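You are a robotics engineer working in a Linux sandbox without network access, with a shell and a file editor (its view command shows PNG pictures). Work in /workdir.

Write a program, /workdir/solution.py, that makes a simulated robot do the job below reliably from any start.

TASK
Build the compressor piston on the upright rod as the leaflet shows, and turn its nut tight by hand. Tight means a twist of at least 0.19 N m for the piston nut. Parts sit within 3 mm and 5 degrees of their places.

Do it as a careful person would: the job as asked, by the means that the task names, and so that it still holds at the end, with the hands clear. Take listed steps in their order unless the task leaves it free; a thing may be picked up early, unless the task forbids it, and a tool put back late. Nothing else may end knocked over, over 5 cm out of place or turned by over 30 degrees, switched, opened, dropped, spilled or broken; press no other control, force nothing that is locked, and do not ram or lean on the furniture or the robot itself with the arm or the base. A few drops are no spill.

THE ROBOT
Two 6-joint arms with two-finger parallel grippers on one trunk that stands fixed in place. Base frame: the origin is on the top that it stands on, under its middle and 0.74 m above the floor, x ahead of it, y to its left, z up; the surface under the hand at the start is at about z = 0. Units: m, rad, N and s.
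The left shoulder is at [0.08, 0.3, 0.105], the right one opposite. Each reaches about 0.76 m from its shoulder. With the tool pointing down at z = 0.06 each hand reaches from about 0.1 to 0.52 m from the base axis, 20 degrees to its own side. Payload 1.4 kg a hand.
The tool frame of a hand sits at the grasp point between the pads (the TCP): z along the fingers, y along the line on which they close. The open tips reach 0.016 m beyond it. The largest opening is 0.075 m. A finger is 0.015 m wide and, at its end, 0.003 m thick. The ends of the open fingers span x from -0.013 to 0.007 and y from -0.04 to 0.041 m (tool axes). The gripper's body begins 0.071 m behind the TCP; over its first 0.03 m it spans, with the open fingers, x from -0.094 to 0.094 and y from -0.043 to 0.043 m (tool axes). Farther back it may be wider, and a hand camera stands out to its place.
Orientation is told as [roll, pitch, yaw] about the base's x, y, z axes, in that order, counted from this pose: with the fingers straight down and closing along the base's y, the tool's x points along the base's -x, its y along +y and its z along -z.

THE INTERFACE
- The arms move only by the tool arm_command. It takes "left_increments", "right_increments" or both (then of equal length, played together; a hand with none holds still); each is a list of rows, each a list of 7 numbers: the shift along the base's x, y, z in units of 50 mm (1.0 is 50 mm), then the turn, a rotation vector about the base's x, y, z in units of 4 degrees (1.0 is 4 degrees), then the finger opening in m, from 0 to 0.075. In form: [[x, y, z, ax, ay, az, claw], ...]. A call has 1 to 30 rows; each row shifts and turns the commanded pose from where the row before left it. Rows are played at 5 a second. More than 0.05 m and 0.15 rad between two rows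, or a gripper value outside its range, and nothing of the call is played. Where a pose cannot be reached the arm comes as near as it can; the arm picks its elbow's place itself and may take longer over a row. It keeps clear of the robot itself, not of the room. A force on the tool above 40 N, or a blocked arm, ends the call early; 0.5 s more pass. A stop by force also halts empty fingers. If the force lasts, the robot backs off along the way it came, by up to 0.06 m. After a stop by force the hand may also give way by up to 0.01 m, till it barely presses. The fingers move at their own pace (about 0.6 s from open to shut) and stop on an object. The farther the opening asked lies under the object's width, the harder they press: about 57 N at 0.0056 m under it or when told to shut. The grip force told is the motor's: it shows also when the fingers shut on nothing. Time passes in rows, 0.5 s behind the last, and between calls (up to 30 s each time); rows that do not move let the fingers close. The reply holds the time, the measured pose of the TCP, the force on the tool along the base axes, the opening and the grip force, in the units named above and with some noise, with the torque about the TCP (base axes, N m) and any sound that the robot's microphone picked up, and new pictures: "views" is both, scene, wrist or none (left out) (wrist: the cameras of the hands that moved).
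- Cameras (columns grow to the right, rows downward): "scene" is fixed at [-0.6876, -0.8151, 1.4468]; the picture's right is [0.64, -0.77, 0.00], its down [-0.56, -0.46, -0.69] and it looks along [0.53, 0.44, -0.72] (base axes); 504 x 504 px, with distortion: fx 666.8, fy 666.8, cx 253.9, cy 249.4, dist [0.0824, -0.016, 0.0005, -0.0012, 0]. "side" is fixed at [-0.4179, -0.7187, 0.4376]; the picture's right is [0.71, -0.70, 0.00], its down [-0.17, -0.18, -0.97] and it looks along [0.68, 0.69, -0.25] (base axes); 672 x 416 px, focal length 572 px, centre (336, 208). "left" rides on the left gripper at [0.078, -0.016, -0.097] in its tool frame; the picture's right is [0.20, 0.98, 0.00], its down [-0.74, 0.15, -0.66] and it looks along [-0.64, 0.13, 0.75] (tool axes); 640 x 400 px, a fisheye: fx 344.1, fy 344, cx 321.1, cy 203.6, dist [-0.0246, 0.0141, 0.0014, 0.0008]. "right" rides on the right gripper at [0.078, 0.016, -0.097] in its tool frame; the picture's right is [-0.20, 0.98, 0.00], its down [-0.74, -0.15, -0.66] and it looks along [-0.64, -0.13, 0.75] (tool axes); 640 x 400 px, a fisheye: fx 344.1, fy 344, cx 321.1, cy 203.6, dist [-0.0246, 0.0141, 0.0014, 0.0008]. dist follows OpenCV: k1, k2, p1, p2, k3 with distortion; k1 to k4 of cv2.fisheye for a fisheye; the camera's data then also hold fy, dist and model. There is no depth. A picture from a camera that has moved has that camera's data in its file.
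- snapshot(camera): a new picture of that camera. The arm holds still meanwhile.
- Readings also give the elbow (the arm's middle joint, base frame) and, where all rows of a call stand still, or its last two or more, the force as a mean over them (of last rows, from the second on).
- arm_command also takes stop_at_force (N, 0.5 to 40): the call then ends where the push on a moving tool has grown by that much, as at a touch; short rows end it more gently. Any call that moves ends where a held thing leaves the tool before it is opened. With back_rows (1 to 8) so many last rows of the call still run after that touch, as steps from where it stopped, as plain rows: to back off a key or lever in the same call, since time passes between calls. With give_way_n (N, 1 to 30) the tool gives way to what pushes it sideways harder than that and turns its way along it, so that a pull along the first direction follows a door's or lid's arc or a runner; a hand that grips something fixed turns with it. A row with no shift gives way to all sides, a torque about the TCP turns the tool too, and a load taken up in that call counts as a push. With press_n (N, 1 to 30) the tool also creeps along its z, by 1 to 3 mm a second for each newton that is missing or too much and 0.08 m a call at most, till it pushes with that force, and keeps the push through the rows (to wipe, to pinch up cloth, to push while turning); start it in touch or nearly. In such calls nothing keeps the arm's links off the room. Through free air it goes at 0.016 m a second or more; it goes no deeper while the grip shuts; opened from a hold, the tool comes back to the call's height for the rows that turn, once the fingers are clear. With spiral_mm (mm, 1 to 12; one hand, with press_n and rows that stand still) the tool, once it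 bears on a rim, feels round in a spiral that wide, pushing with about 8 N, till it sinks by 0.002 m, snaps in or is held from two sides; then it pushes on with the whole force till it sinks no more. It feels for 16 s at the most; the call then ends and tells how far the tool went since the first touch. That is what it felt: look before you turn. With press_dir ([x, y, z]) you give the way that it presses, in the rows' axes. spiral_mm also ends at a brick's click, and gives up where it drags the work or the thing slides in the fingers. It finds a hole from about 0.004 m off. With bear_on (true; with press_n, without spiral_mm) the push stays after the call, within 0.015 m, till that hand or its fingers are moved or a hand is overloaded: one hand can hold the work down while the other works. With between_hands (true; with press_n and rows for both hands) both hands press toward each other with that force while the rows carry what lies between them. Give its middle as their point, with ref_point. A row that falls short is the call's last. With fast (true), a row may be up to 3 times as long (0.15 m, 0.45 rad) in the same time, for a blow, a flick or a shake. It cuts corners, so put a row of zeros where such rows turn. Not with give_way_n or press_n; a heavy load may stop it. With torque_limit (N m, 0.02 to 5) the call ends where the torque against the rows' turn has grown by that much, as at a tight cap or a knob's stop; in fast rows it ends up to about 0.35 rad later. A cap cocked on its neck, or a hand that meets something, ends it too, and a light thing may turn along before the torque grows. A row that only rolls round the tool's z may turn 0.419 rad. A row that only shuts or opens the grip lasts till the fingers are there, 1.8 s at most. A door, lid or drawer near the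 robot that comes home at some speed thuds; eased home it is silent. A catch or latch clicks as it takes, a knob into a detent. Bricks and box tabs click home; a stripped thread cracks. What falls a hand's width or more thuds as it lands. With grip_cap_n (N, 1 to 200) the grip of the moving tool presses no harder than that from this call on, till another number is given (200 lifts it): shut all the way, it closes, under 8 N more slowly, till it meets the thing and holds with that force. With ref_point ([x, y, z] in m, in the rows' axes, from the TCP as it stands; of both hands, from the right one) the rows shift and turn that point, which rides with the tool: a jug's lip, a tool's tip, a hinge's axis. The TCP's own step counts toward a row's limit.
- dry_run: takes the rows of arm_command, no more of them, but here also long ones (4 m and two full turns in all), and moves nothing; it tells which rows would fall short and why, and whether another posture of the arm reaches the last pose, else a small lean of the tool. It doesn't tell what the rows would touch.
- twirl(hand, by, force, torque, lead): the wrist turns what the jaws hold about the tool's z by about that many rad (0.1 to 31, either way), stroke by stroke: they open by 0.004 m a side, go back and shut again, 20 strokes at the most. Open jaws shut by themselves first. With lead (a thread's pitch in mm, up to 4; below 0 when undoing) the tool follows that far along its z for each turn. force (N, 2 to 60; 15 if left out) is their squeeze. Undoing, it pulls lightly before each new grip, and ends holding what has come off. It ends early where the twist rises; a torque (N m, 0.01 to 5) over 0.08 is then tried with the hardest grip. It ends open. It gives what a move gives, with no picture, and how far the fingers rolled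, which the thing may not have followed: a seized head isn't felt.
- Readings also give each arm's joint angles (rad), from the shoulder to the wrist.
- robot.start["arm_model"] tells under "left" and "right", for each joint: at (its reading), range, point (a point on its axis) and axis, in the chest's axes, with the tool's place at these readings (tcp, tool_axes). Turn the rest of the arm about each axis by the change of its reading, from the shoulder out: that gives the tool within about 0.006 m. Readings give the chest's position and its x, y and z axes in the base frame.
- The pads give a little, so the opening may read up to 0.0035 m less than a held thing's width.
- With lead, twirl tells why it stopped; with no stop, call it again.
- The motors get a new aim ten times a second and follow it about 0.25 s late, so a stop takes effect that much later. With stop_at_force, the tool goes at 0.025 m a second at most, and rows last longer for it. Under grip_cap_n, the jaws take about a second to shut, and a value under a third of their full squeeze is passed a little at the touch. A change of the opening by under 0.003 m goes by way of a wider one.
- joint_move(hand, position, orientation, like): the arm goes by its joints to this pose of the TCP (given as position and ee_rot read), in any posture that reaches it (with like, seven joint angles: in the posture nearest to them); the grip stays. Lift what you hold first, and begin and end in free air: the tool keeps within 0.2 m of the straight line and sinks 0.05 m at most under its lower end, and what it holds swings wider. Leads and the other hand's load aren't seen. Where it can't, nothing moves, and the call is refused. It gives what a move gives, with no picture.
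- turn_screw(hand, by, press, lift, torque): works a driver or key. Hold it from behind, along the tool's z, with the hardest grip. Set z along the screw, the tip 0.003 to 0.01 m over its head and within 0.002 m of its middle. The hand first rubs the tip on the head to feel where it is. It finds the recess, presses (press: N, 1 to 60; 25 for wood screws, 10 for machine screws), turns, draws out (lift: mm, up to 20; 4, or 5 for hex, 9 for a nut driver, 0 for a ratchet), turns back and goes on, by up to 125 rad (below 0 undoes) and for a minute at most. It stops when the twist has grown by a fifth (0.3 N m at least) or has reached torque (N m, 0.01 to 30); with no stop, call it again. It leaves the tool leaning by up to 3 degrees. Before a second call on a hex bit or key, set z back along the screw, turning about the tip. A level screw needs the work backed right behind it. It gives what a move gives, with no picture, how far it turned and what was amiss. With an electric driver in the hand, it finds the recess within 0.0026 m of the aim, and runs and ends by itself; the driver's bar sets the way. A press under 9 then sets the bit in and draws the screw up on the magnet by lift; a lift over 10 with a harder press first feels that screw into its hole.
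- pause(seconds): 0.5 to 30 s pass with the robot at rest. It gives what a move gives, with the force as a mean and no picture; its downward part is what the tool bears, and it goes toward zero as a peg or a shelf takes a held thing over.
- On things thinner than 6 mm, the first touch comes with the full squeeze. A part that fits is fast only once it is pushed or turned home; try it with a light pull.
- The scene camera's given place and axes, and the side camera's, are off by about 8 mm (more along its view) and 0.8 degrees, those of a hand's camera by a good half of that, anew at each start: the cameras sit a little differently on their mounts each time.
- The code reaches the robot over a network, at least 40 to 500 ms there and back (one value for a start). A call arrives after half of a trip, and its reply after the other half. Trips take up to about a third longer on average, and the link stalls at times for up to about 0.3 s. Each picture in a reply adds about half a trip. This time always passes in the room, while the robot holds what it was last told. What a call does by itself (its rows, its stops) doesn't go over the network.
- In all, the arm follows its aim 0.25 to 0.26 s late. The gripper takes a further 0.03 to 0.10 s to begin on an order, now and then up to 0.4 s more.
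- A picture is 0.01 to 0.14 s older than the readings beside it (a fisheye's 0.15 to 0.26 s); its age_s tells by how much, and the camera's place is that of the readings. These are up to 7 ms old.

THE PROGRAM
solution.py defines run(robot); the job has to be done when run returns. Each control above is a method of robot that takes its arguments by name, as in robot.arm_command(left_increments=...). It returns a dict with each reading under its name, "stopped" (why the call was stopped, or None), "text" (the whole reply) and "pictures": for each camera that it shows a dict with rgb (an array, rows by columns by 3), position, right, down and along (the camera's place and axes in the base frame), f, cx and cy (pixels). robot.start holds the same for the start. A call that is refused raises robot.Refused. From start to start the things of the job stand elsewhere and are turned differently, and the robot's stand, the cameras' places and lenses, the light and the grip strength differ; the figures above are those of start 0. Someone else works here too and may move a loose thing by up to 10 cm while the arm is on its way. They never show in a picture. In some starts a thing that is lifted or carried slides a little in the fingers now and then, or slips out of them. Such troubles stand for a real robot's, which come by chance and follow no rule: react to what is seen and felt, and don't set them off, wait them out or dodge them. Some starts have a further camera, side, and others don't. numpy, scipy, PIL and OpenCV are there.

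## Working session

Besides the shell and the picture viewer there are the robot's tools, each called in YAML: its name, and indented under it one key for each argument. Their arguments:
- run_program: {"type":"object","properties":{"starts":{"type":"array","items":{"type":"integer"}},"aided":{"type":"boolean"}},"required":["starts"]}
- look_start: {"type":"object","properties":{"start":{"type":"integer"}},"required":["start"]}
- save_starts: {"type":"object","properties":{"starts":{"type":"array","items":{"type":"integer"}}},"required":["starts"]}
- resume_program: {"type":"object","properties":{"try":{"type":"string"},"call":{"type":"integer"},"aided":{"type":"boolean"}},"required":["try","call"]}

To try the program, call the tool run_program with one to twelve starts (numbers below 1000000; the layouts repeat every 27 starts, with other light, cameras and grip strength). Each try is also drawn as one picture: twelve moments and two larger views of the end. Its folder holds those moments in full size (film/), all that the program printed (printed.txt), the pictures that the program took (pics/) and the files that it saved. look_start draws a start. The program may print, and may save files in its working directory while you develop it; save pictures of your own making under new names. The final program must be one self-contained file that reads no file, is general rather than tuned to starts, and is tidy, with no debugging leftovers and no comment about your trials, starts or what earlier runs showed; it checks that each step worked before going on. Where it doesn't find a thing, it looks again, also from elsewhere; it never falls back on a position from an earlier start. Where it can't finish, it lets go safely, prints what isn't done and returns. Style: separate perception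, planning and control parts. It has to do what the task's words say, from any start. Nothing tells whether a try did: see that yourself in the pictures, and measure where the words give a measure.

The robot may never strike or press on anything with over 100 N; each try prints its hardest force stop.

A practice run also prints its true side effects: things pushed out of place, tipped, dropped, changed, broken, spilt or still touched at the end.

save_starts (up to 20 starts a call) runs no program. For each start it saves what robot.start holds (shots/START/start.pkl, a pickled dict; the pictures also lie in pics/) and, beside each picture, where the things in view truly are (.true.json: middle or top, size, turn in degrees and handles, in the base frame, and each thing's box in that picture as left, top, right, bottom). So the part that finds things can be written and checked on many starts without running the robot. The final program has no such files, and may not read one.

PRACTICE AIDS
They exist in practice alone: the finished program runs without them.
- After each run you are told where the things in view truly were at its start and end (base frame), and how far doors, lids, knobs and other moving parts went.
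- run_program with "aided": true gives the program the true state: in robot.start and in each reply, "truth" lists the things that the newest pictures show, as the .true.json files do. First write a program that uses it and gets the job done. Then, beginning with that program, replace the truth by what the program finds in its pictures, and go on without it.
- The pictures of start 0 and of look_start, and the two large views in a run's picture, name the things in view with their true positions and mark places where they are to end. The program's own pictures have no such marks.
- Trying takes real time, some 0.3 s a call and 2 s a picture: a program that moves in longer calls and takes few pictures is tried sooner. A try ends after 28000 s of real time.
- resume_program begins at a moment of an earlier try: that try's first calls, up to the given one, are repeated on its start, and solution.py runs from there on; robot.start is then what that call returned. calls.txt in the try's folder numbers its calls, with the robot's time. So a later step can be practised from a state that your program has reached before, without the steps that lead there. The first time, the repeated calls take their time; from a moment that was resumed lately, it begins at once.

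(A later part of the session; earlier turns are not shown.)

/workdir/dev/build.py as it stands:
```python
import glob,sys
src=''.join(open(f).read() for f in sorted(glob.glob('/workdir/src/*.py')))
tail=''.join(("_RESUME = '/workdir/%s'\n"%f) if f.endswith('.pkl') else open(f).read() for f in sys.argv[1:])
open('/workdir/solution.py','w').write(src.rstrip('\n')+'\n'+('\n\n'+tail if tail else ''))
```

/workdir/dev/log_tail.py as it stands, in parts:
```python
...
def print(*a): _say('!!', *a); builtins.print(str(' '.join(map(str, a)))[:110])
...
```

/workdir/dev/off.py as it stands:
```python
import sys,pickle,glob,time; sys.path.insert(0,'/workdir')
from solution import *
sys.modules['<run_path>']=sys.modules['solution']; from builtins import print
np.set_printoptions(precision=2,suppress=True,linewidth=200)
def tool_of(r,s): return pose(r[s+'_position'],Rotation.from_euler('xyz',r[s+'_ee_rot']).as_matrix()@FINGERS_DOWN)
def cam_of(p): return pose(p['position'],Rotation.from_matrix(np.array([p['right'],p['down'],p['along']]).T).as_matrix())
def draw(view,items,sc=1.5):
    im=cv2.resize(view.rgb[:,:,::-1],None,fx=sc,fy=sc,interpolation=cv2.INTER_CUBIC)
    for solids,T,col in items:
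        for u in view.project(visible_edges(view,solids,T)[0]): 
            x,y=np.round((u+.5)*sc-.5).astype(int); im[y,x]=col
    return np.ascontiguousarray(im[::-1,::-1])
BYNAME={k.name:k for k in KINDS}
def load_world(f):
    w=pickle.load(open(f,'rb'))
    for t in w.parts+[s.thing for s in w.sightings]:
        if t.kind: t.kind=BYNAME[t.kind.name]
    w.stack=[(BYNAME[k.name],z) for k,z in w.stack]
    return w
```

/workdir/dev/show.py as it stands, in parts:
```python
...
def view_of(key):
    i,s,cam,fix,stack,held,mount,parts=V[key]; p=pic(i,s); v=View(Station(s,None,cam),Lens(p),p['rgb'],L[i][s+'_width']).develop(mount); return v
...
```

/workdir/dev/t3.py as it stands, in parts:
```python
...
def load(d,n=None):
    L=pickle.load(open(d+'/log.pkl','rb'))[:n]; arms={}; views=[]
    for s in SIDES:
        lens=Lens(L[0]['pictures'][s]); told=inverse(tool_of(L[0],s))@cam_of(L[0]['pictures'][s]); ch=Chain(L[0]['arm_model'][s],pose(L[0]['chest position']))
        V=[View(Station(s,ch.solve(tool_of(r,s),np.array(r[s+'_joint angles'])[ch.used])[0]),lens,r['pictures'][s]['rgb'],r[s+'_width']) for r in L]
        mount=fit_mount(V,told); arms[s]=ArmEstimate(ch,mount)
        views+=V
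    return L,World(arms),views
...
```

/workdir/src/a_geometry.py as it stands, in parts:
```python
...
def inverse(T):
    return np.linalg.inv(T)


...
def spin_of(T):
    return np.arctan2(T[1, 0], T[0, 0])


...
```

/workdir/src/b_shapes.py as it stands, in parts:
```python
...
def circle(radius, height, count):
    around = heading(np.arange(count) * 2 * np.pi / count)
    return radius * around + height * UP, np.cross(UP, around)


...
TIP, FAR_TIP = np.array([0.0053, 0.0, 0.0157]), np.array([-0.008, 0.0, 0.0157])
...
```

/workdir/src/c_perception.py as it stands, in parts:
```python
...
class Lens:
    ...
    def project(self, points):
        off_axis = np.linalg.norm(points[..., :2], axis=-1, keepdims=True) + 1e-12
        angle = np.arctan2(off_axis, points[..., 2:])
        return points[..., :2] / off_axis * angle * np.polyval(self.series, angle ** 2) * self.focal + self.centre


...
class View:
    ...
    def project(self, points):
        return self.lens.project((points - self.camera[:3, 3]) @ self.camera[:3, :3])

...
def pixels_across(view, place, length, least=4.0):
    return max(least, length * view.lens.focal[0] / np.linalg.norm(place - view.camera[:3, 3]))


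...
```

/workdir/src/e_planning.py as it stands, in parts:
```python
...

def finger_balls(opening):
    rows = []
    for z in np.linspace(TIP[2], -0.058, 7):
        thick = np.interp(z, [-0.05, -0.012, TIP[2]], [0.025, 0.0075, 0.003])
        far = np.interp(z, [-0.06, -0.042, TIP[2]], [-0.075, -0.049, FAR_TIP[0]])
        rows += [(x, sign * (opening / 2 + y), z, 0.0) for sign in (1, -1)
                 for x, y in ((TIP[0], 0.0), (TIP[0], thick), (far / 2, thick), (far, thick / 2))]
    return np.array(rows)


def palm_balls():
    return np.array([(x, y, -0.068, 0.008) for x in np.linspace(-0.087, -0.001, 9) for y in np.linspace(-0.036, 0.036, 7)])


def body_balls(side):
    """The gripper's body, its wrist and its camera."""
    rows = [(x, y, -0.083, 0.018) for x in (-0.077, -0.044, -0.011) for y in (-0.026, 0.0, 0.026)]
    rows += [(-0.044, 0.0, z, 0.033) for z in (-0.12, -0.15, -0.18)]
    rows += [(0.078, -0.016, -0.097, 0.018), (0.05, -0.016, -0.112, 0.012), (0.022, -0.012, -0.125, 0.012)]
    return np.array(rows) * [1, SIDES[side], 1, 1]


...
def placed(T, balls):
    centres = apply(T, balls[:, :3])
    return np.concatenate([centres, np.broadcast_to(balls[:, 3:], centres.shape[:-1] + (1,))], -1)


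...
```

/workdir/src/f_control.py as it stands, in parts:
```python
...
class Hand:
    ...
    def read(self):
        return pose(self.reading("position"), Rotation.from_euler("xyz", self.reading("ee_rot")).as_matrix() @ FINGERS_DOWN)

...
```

```bash
cd /workdir; sed -n '/^LINE_UP/,/^STROKES/p' runs/014_start2/dev.txt | cut -c1-170; grep -E "^NUT" runs/014_start2/dev.txt | awk 'NR%3==1' | tr '\n' ';'; tail -75 runs/014_start2/dev.txt | cut -c1-220
```

```text
LINE_UP 
  #13 t594 l F[ 0 -1 -1] Tz0.05 w23.2 lag[-1 -1 -6 14  5  0] part[ -1.1   0.6 182.5] tilt[ 0.3 -0.4]  
   aloft l sup 0.89 seen 0.66 moved [-0.3  0.3  0.1] [ 0.1 -0.4]
   aloft r sup 0.78 seen 0.34 moved [-0.6 -0.9 -0.3] [0.8 2.8]
   #14 TRI [ -1.1  -0.3 181.8] [0.4 0.1] moved [ 0.  -0.9 -0.7] chi [3.7 1.4 1.7 4.6] TRUE [335.   50.  181.5] tilt 1
  #15 t598 l F[ 0  0 -1] Tz0.00 w23.2 lag[-2 -2 -4  9  8 -4] part[ -1.   -1.1 180.1] tilt[0.1 0.3]  
  #16 t598 l F[ 0 -2  0] Tz0.01 w23.2 lag[-1 -1 -4  5 10 -5] part[ -0.   -0.3 176.7] tilt[0.2 0.3]  
SLIDE_DOWN 
  #17 t600 l F[0 1 1] Tz0.00 w23.2 lag[-2 -1 -2  4  9 -5] part[ -0.4  -0.3 170.9] tilt[0.2 0.4]  
  #18 t600 l F[ 1 -1  2] Tz0.02 w23.2 lag[-2 -1 -1  2  7 -6] part[ -0.5   0.3 165.9] tilt[0.  0.5]  
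LET_GO 
  #19 t602 l F[-1  1 -1] Tz-0.01 w75.2 lag[-1 -1 -1  5  1 -3]  
  #20 t603 l F[ 0  0 -1] Tz-0.01 w75.2 lag[ 0 -2 -5  5  4 -4]  
   aloft l sup 0.81 seen 1.00 moved [ 0.8 -1.6 -1.6] [ 0.4 -0.8]
   aloft r sup 0.72 seen 1.00 moved [-0.5  1.7  0. ] [4.  5.2]
   #21 TRI [ -0.   -0.5 164.8] [2.1 0.6] moved [-0.  -0.5 -0.7] chi [ 2.3  3.2  9.7 31.3] TRUE [335.   50.  165.5] tilt 0
STROKES Strokes(side='left', lean=np.float64(0.84), first=np.float64(0.40147339038031626), last=np.float64(-1.8674546372123122))
NUT yaw 17 z 165.1 spin 17 (0.16549999999999998, 76.0, 0);NUT yaw 14 z 163.2 spin -106 (0.1645, 73.0, 0);NUT yaw 15 z 161.5 spin -105 (0.1625, 72.0, 0);NUT yaw 14 z 159.7 spin -106 (0.1605, 72.0, 0);NUT yaw 14 z 158.3 spin -106 (0.1585, 73.0, 0);NUT yaw 14 z 156.6 spin -106 (0.1575, 73.0, 0);NUT yaw 14 z 154.9 spin -106 (0.1555, 73.0, 0);NUT yaw 6 z 154.8 spin 6 (0.1555, 64.0, 0)
  #132 t894 l F[-1  1 -1] Tz-0.03 w23.3 lag[ 0  1  0 -5  1 10]  
  #133 t896 l F[-1 -1  1] Tz0.06 w23.0 lag[ 0  1  0 -1  0 25]  
    twist 0.07 yaw 6.1
  #134 t897 l F[ 0 -1  1] Tz0.06 w23.0 lag[ 0  1  0 -1  4 32]  
    twist 0.07 yaw 5.0
  #135 t899 l F[-1 -1  0] Tz0.04 w23.0 lag[ 0  1  0 -3  5 29]  
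    twist 0.05 yaw 3.4
  #136 t900 l F[ 0 -2  1] Tz0.11 w23.0 lag[ 0  1  0 -4  1 28]  
    twist 0.12 yaw 2.0
  #137 t902 l F[-1 -1  1] Tz0.09 w23.0 lag[ 0  2  0 -4  3 25]  
    twist 0.10 yaw 0.4
  #138 t903 l F[ 0 -1 -1] Tz0.14 w23.0 lag[ 0  1  0 -2  4 31]  
    twist 0.15 yaw -0.7
  #139 t905 l F[-1 -1  0] Tz0.11 w23.0 lag[ 0  2  0 -2  8 32]  
    twist 0.12 yaw -2.1
  #140 t906 l F[-1 -1  1] Tz0.12 w23.0 lag[ 0  2  0 -3  1 37]  
    twist 0.13 yaw -3.2
  #141 t908 l F[-1  0  2] Tz0.18 w23.0 lag[ 0  2  0 -3  2 36]  
    twist 0.19 yaw -4.8
  #142 t909 l F[-1  0  1] Tz0.17 w23.0 lag[ 0  2  0 -2  4 33]  
    twist 0.18 yaw -6.3
  #143 t911 l F[0 0 0] Tz0.13 w23.0 lag[ 0  1  0 -1  6 46]  
    twist 0.13 yaw -7.0
  #144 t912 l F[-1  0  0] Tz0.18 w23.0 lag[ 0  2  0 -5  0 38]  
    twist 0.18 yaw -8.9
  #145 t914 l F[0 0 0] Tz0.15 w23.0 lag[ 0  2  0 -3  3 43]  
    twist 0.15 yaw -10.1
  #146 t915 l F[0 1 1] Tz0.18 w23.0 lag[ 0  2  0 -3  4 49]  
    twist 0.17 yaw -11.1
  #147 t916 l F[0 1 1] Tz0.16 w23.0 lag[ 0  2  0 -3  7 43]  
    twist 0.15 yaw -12.9
  #148 t918 l F[0 0 1] Tz0.17 w23.0 lag[ 0  2  0 -4  4 47]  
    twist 0.17 yaw -14.1
  #149 t919 l F[-1  0  1] Tz0.23 w23.0 lag[ 0  2  0 -4  6 45]  
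    twist 0.23 yaw -15.7
  #150 t921 l F[-1  0  1] Tz0.21 w23.0 lag[ 0  2  0 -7  6 47]  
    twist 0.22 yaw -17.0
  #151 t922 l F[-1  0  2] Tz0.20 w23.0 lag[ 0  2  0 -5  9 42]  
    twist 0.21 yaw -18.7
  #152 t924 l F[-2  0  2] Tz0.21 w23.0 lag[ 0  2  0 -9  7 48]  
    twist 0.22 yaw -19.8
  #153 t925 l F[-1  1 -1] Tz-0.08 w22.9 lag[0 0 0 0 0 0]  stopped in row 2 (left hand): the torque grew by the amount asked; the commanded pose is now the measured one
    twist -0.08 yaw -21.6
  #154 t926 l F[0 0 0] Tz-0.02 w42.9 lag[ 0  0  0 -3  1  3]  
  #155 t927 l F[0 1 0] Tz0.00 w42.9 lag[ 0  0  0 -3  1  6]  
  #156 t928 l F[1 0 0] Tz-0.02 w42.9 lag[ 0  0  0 -3  1  6] pic 
   aloft l sup 0.83 seen 0.89 moved [-1.   0.9  0.5] [-0.7 -1. ]
   view found 2 fix shift [ 0.4 -0.6 -0.2]
  #157 t930 l F[-1  0  0] Tz0.04 w42.9 lag[ 0  0 -1 -8  7 15]  
  #158 t932 l F[0 0 1] Tz-0.06 w23.0 lag[ 0  1 -1 -3  6 18]  
NUT yaw -23 z 155.1 spin -23 (0.1555, 36.0, 0)
  #159 t933 l F[0 0 0] Tz-0.05 w23.0 lag[ 0  1 -1 -3  6 16]  
  #160 t934 l F[-1 -1  0] Tz0.15 w23.0 lag[ 1  1 -1 -3 10 36]  
    twist 0.16 yaw -22.5
  #161 t936 l F[ 0 -2  1] Tz0.22 w23.0 lag[ 1  1 -1 -6 14 43]  
    twist 0.24 yaw -23.5
  #162 t937 l F[ 0 -1 -1] Tz0.25 w23.3 lag[  1   1  -1 -13  12  45]  
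    twist 0.26 yaw -24.8
  #163 t939 l F[0 0 0] Tz0.30 w23.3 lag[  1   1  -1 -13  17  57]  
    twist 0.30 yaw -25.6
  #164 t940 l F[-2  0  2] Tz0.38 w23.4 lag[  1   1  -1 -14  17  56]  
    twist 0.39 yaw -27.0
  #165 t942 l F[-3  0  1] Tz0.37 w23.4 lag[  1   1  -1 -13  19  58]  
    twist 0.39 yaw -28.4
  #166 t943 l F[-2 -1  0] Tz0.38 w23.4 lag[  1   1  -1 -13  19  60]  
    twist 0.40 yaw -29.7
  #167 t945 l F[-1 -1  1] Tz0.41 w23.4 lag[  0   1  -1 -14  19  62]  
    twist 0.43 yaw -31.0
  #168 t946 l F[-1 -1  0] Tz-0.03 w43.2 lag[ 0  1 -1  0 11 28]  
  #169 t948 l F[-1  0 -1] Tz0.02 w43.2 lag[ 2 -2 -2 -1  8 16]  
  #170 t948 l F[0 0 0] Tz-0.03 w43.2 lag[ 2 -2 -2 -1  8 16] pic 
   aloft l sup 0.80 seen 0.89 moved [-0.5 -0.6  0.5] [-3.4  1.5]
   view found 2 fix shift [ 0.9  0.2 -0.2]
  #171 t954 l F[-1  0 -1] Tz-0.04 w74.8 lag[-1 -1  0  4  0 14]  
```

```bash
cd /workdir && grep -n -A12 -E "^NUT" runs/014_start2/dev.txt | sed -n '1,14p' | cut -c1-200; echo ...; grep -n -B24 "#132 " runs/014_start2/dev.txt | cut -c1-220; python - <<'E'
import pickle
L=pickle.load(open('/workdir/runs/014_start2/log.pkl','rb'))
import collections
C=collections.Counter(l.split(':')[0][:50] for r in L for l in r['text'].splitlines()); print([k for k in C if C[k]<100])
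E
```

```text
49:NUT yaw 17 z 165.1 spin 17 (0.16549999999999998, 76.0, 0)
50-  #29 t633 l F[-1  1  0] Tz0.01 w22.9 lag[-1  0 -1  1 -5  7]  
51-    twist 0.02 yaw -106.5
52-  #30 t634 l F[-1  0  0] Tz0.01 w43.0 lag[-1  0 -1  1 -1  6]  
53-  #31 t639 l F[ 0  1 -1] Tz-0.03 w43.0 lag[-2 -1 -2  3  2 -5]  
54-  #32 t640 l F[0 1 0] Tz-0.02 w43.0 lag[-2 -1 -2  3  2 -8]  
55-  #33 t641 l F[0 0 1] Tz0.01 w23.2 lag[-2  0 -2  8  5 -3]  
56:NUT yaw 14 z 164.5 spin -106 (0.16549999999999998, -47.0, 0)
57-  #34 t646 l F[-2 -2  0] Tz0.05 w23.2 lag[-2  0 -1  0 -5  4]  
58-    twist 0.07 yaw -106.5
59-  #35 t647 l F[0 0 0] Tz0.01 w43.0 lag[-2 -1  0 -4 -7  3]  
60-  #36 t652 l F[ 0  1 -1] Tz-0.03 w43.0 lag[ 0  0 -2  1 -1 -2]  
61-  #37 t653 l F[0 1 0] Tz0.00 w43.0 lag[ 0 -1 -2  1 -1 -5]  
62-  #38 t654 l F[0 0 0] Tz-0.01 w22.9 lag[ 0  0 -2  1  0 -1]  
...
181-  #117 t863 l F[ 0  2 -1] Tz0.01 w42.9 lag[-1  1  0  4  4 -2]  
182-  #118 t864 l F[0 0 0] Tz0.02 w42.9 lag[-1  0 -1  7  3 -1]  
183-  #119 t865 l F[0 0 0] Tz0.01 w23.0 lag[-1  2 -2 17  3 -1]  
184-NUT yaw 14 z 155.4 spin -106 (0.1555, -167.0, 0)
185-  #120 t870 l F[-3  0  0] Tz0.07 w23.0 lag[-2  1  0  4 -7  7]  
186-    twist 0.10 yaw -106.5
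187-  #121 t872 l F[-1  0  0] Tz0.03 w43.0 lag[-2  1  0  4 -7  9]  
188-  #122 t876 l F[ 0  0 -1] Tz0.00 w43.0 lag[-2  1 -2  4  2 -6]  
189-  #123 t877 l F[ 0  1 -1] Tz-0.03 w43.0 lag[-2  1 -2  4  4 -5] pic 
190-   aloft l sup 0.94 seen 0.89 moved [-0.8 -0.   0.1] [ 0.2 -1.3]
191-   view found 2 fix shift [-0.  -0.1 -0. ]
192-  #124 t882 l F[ 0  0 -1] Tz-0.03 w43.0 lag[-2  0 -2  1  5 -8]  
193-  #125 t883 l F[-1  1  0] Tz-0.03 w23.0 lag[-2  1 -2 11  5  0]  
194-NUT yaw 14 z 154.9 spin -106 (0.1555, 73.0, 0)
195-  #126 t884 l F[-1  0  0] Tz-0.08 w23.0 lag[0 0 0 0 0 0]  stopped in row 3 (left hand): the torque grew by the amount asked; the commanded pose is now the measured one
196-    twist -0.08 yaw 5.5
197-  #127 t885 l F[0 1 0] Tz-0.01 w43.1 lag[0 0 0 0 0 0]  
198-  #128 t886 l F[-1  0  0] Tz-0.01 w43.1 lag[0 0 0 0 0 0]  
199-  #129 t887 l F[ 0  1 -1] Tz-0.03 w43.1 lag[0 0 0 0 0 0] pic 
200-   aloft l sup 0.92 seen 0.89 moved [-1.5  1.   0.1] [ 1.1 -1.3]
201-   view found 2 fix shift [-0.1 -1.  -0. ]
202-  #130 t892 l F[0 0 0] Tz0.02 w43.1 lag[ 0  0  0 -4 -1  5]  
203-  #131 t893 l F[-1  0  0] Tz-0.02 w23.3 lag[ 0  1  0 -4 -1 10]  
204-NUT yaw 6 z 154.8 spin 6 (0.1555, 64.0, 0)
205:  #132 t894 l F[-1  1 -1] Tz-0.03 w23.3 lag[ 0  1  0 -5  1 10]  
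['left_mean force', 'right_mean force', "right joints allow a turn about the tool's z of", 'stopped in row 3 (left hand)', 'stopped in row 2 (left hand)']
```

View /workdir/runs/014_start2/film.png

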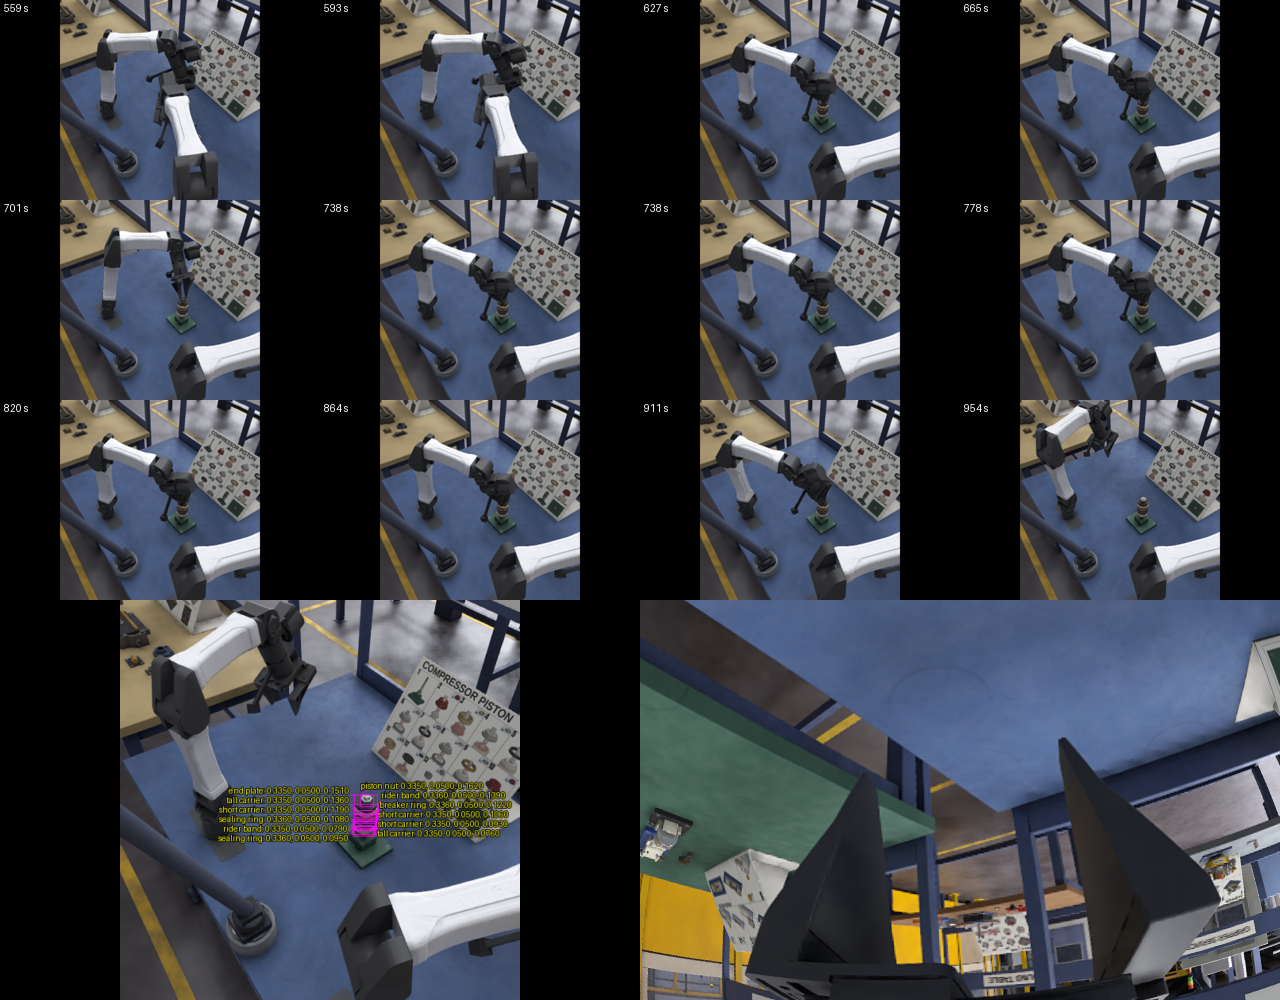

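```bash
cd /workdir && export OMP_NUM_THREADS=1; python dev/build.py; python dev/show.py runs/012_start0 142 144 147 155; python - <<'E'
import sys; sys.path.insert(0,'dev'); sys.argv=['','runs/012_start0']
from show import *
for i in (142,144,147,155):
    print(i,[(t['name'],t['centre'],t['tilt']) for t in L[i]['truth'] if 'short' in t['name']], V['%dr'%i][3][:3,3], spin_of(V['%dr'%i][3]))
for i in range(145,155): print(i,L[i]['right_position'],L[i]['right_ee_rot'],L[i]['right_force'],L[i]['right_joint angles'])
E
```

```text
142 [('short carrier', [0.2, -0.024, 0.007], 0), ('short carrier', [0.363, -0.068, 0.007], 0), ('short carrier', [0.285, -0.05, 0.093], 0)] [ 0.29 -0.05  0.  ] 0.0009343290607067863
144 [('short carrier', [0.2, -0.024, 0.007], 0), ('short carrier', [0.363, -0.068, 0.007], 0), ('short carrier', [0.285, -0.05, 0.093], 0)] [ 0.29 -0.05  0.  ] 0.0014458977914592916
147 [('short carrier', [0.2, -0.024, 0.007], 0), ('short carrier', [0.363, -0.068, 0.007], 0), ('short carrier', [0.285, -0.05, 0.093], 0)] [ 0.29 -0.05  0.  ] 0.001478418354820612
155 [('short carrier', [0.197, -0.027, 0.037], 2), ('short carrier', [0.363, -0.068, 0.007], 0), ('short carrier', [0.285, -0.05, 0.093], 0)] [ 0.29 -0.05  0.  ] 0.0014246920738621059
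145 [0.202, -0.0286, 0.0366] [-0.017, -0.44, 0.515] [0.0, 0.0, 1.9] [1.155, 0.01, 0.0, 2.18, 0.6, 1.843, 0.597]
146 [0.2015, -0.0292, 0.0287] [-0.016, -0.442, 0.518] [0.4, -0.2, 0.6] [1.157, 0.017, 0.0, 2.208, 0.562, 1.841, 0.593]
147 [0.2013, -0.0291, 0.0288] [-0.016, -0.442, 0.518] [0.0, 1.3, 1.0] [1.159, 0.017, 0.0, 2.208, 0.562, 1.841, 0.593]
148 [0.2005, -0.0284, 0.0253] [-0.014, -0.445, 0.52] [-0.3, -1.9, 0.6] [1.162, 0.023, 0.0, 2.22, 0.543, 1.845, 0.595]
149 [0.2015, -0.0285, 0.0252] [-0.01, -0.447, 0.515] [-0.5, 0.6, 2.1] [1.157, 0.021, 0.0, 2.222, 0.539, 1.841, 0.595]
150 [0.2011, -0.0284, 0.0252] [-0.012, -0.447, 0.519] [-0.3, -2.3, 2.7] [1.159, 0.021, 0.0, 2.222, 0.539, 1.843, 0.595]
151 [0.2004, -0.0283, 0.0252] [-0.012, -0.447, 0.52] [-1.0, -0.6, 1.5] [1.162, 0.021, 0.0, 2.222, 0.539, 1.843, 0.595]
152 [0.2017, -0.0286, 0.0247] [-0.012, -0.448, 0.517] [-2.6, -0.3, 5.8] [1.159, 0.021, 0.0, 2.224, 0.536, 1.843, 0.593]
153 [0.2008, -0.0285, 0.0237] [-0.007, -0.44, 0.52] [-0.5, -0.5, 2.6] [1.155, 0.024, 0.0, 2.224, 0.538, 1.833, 0.59]
154 [0.1984, -0.033, 0.0552] [-0.023, -0.415, 0.529] [0.1, -0.6, -1.3] [1.155, -0.017, 0.0, 2.126, 0.703, 1.829, 0.588]
```

View /workdir/dev/t.png

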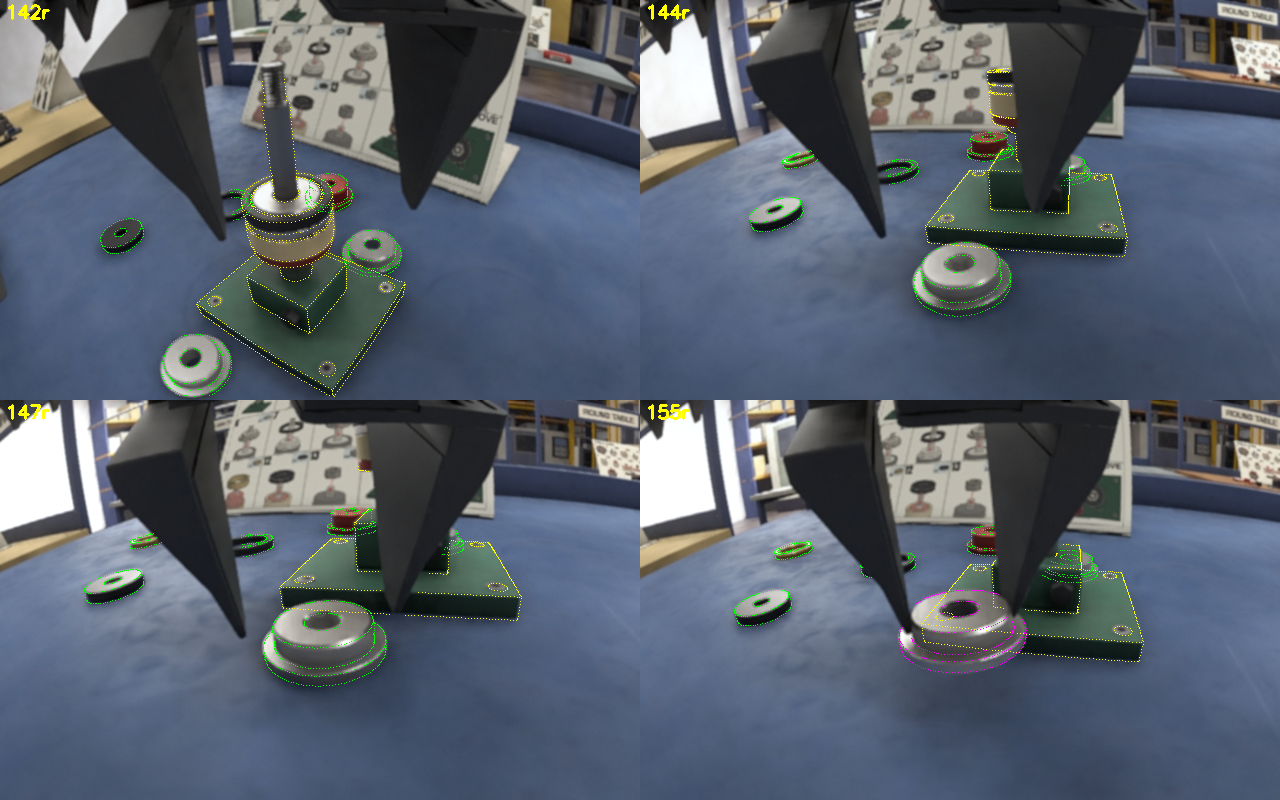

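```bash
cd /workdir && export OMP_NUM_THREADS=1; cat > dev/t19.py <<'E'
import sys; from show import *
ims=[]
for n in sys.argv[2:]:
    a,b=V[n+'l'],V[n+'r']; own,w=(a,b) if L[int(n)]['left_width']<L[int(n)]['right_width'] else (b,a)
    tool=own[2]@inverse(own[6]); v=view_of(n+w[1][0]); op=L[int(n)][own[1]+'_width']; sc=2
    im=np.clip(cv2.resize(v.rgb[:,:,::-1],None,fx=sc,fy=sc,interpolation=cv2.INTER_CUBIC)*1.7,0,255).astype(np.uint8)
    for balls,col in ((finger_balls(op),(0,255,255)),(palm_balls(),(255,0,255)),(body_balls(own[1]),(0,255,0))):
        P=placed(tool,balls)
        for p in P:
            u=v.project(p[:3]); r=pixels_across(v,p[:3],p[3],1)
            cv2.circle(im,tuple(np.round(u*sc).astype(int).tolist()),int(r*sc),col,1)
    ims.append(np.ascontiguousarray(im[::-1,::-1])[:450,300:1000])
cv2.imwrite('dev/t.png',np.vstack([np.hstack(ims[:2]),np.hstack(ims[2:])]))
E
grep TRI runs/012_start0/dev.txt | awk '{print $1}' | tr '\n' ' '; python dev/t19.py runs/012_start0 $(grep TRI runs/012_start0/dev.txt | awk '{print $1}' | tr -d '#' | sed -n '1p;3p;5p;7p')
```

```text
#23 #41 #60 #72 #87 #102 #118 #126 #159 #171 #187 #194 #209 #222 #237 #244 #262 #272 #289 #297 #313 #322 
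```

View /workdir/dev/t.png

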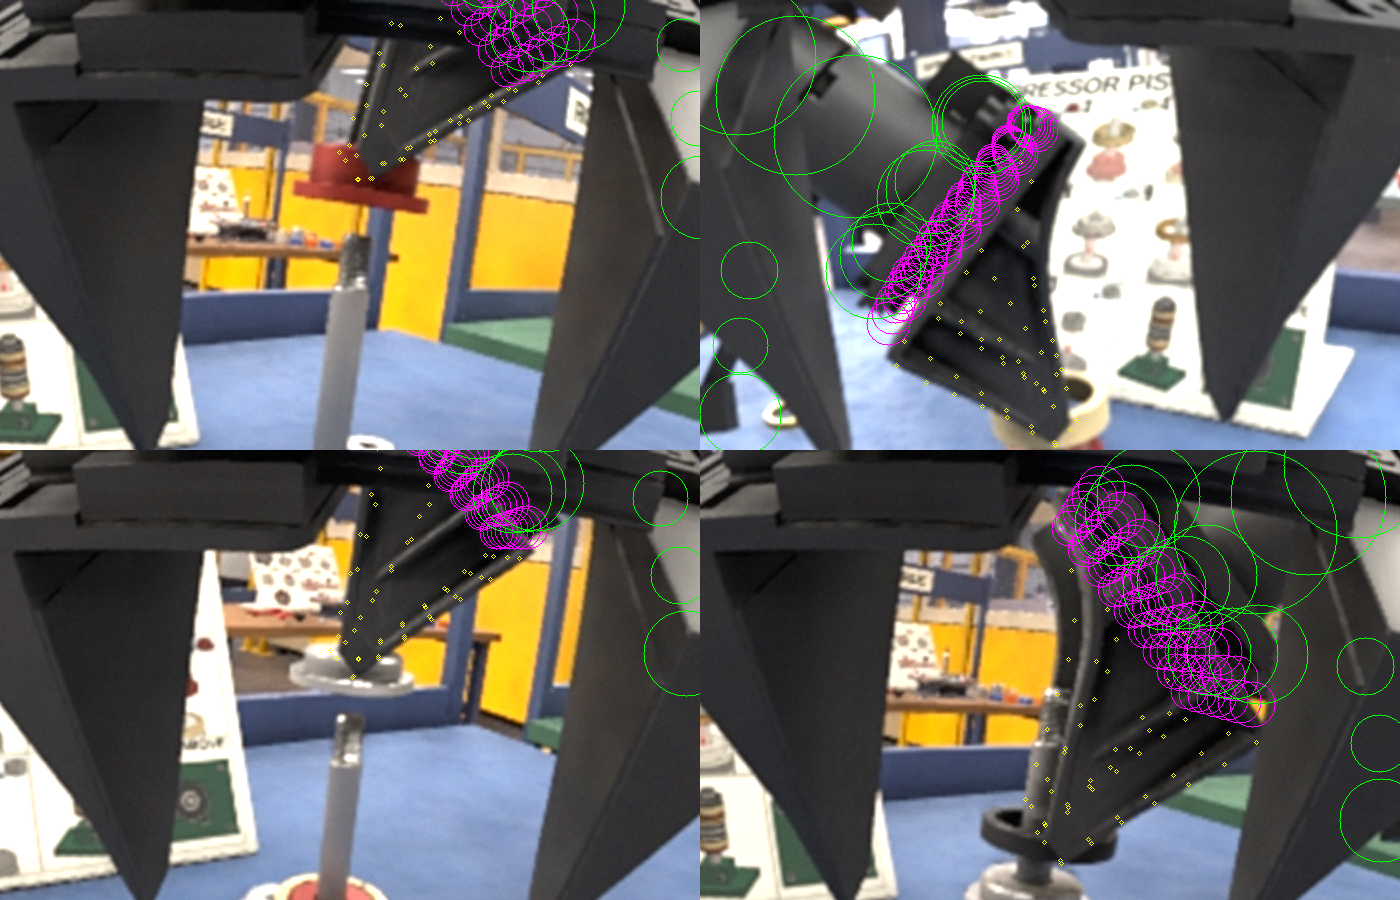

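```bash
cd /workdir && export OMP_NUM_THREADS=1; python - <<'E'
p='src/e_planning.py'; s=open(p).read()
a=s.index('def finger_balls'); b=s.index('def palm_balls')
s=s[:a]+'''def finger_balls(opening):
    rows = []
    for z, far, thick in FINGER_SLICES:
        rim = [(x, thick) for x in np.linspace(TIP[0], far, 2 + int((TIP[0] - far) / 0.016))] + [(TIP[0], 0.0), (far, 0.0)]
        rows += [(x, sign * (opening / 2 + y), z, 0.0) for sign in (1, -1) for x, y in rim]
    return np.array(rows)


'''+s[b:]
s=s.replace('''def finger_balls(opening):''','''# Slices of a finger: z in the tool frame, x of its far edge, and its thickness.
FINGER_SLICES = [(0.0157, -0.008, 0.003), (0.002, -0.018, 0.005), (-0.012, -0.028, 0.0075), (-0.026, -0.038, 0.013),
                 (-0.040, -0.050, 0.020), (-0.047, -0.068, 0.023), (-0.053, -0.094, 0.025)]


def finger_balls(opening):''')
open(p,'w').write(s)
E
python dev/build.py;  python dev/t19.py runs/012_start0 60 118 187 237
```

```text
(no output)
```

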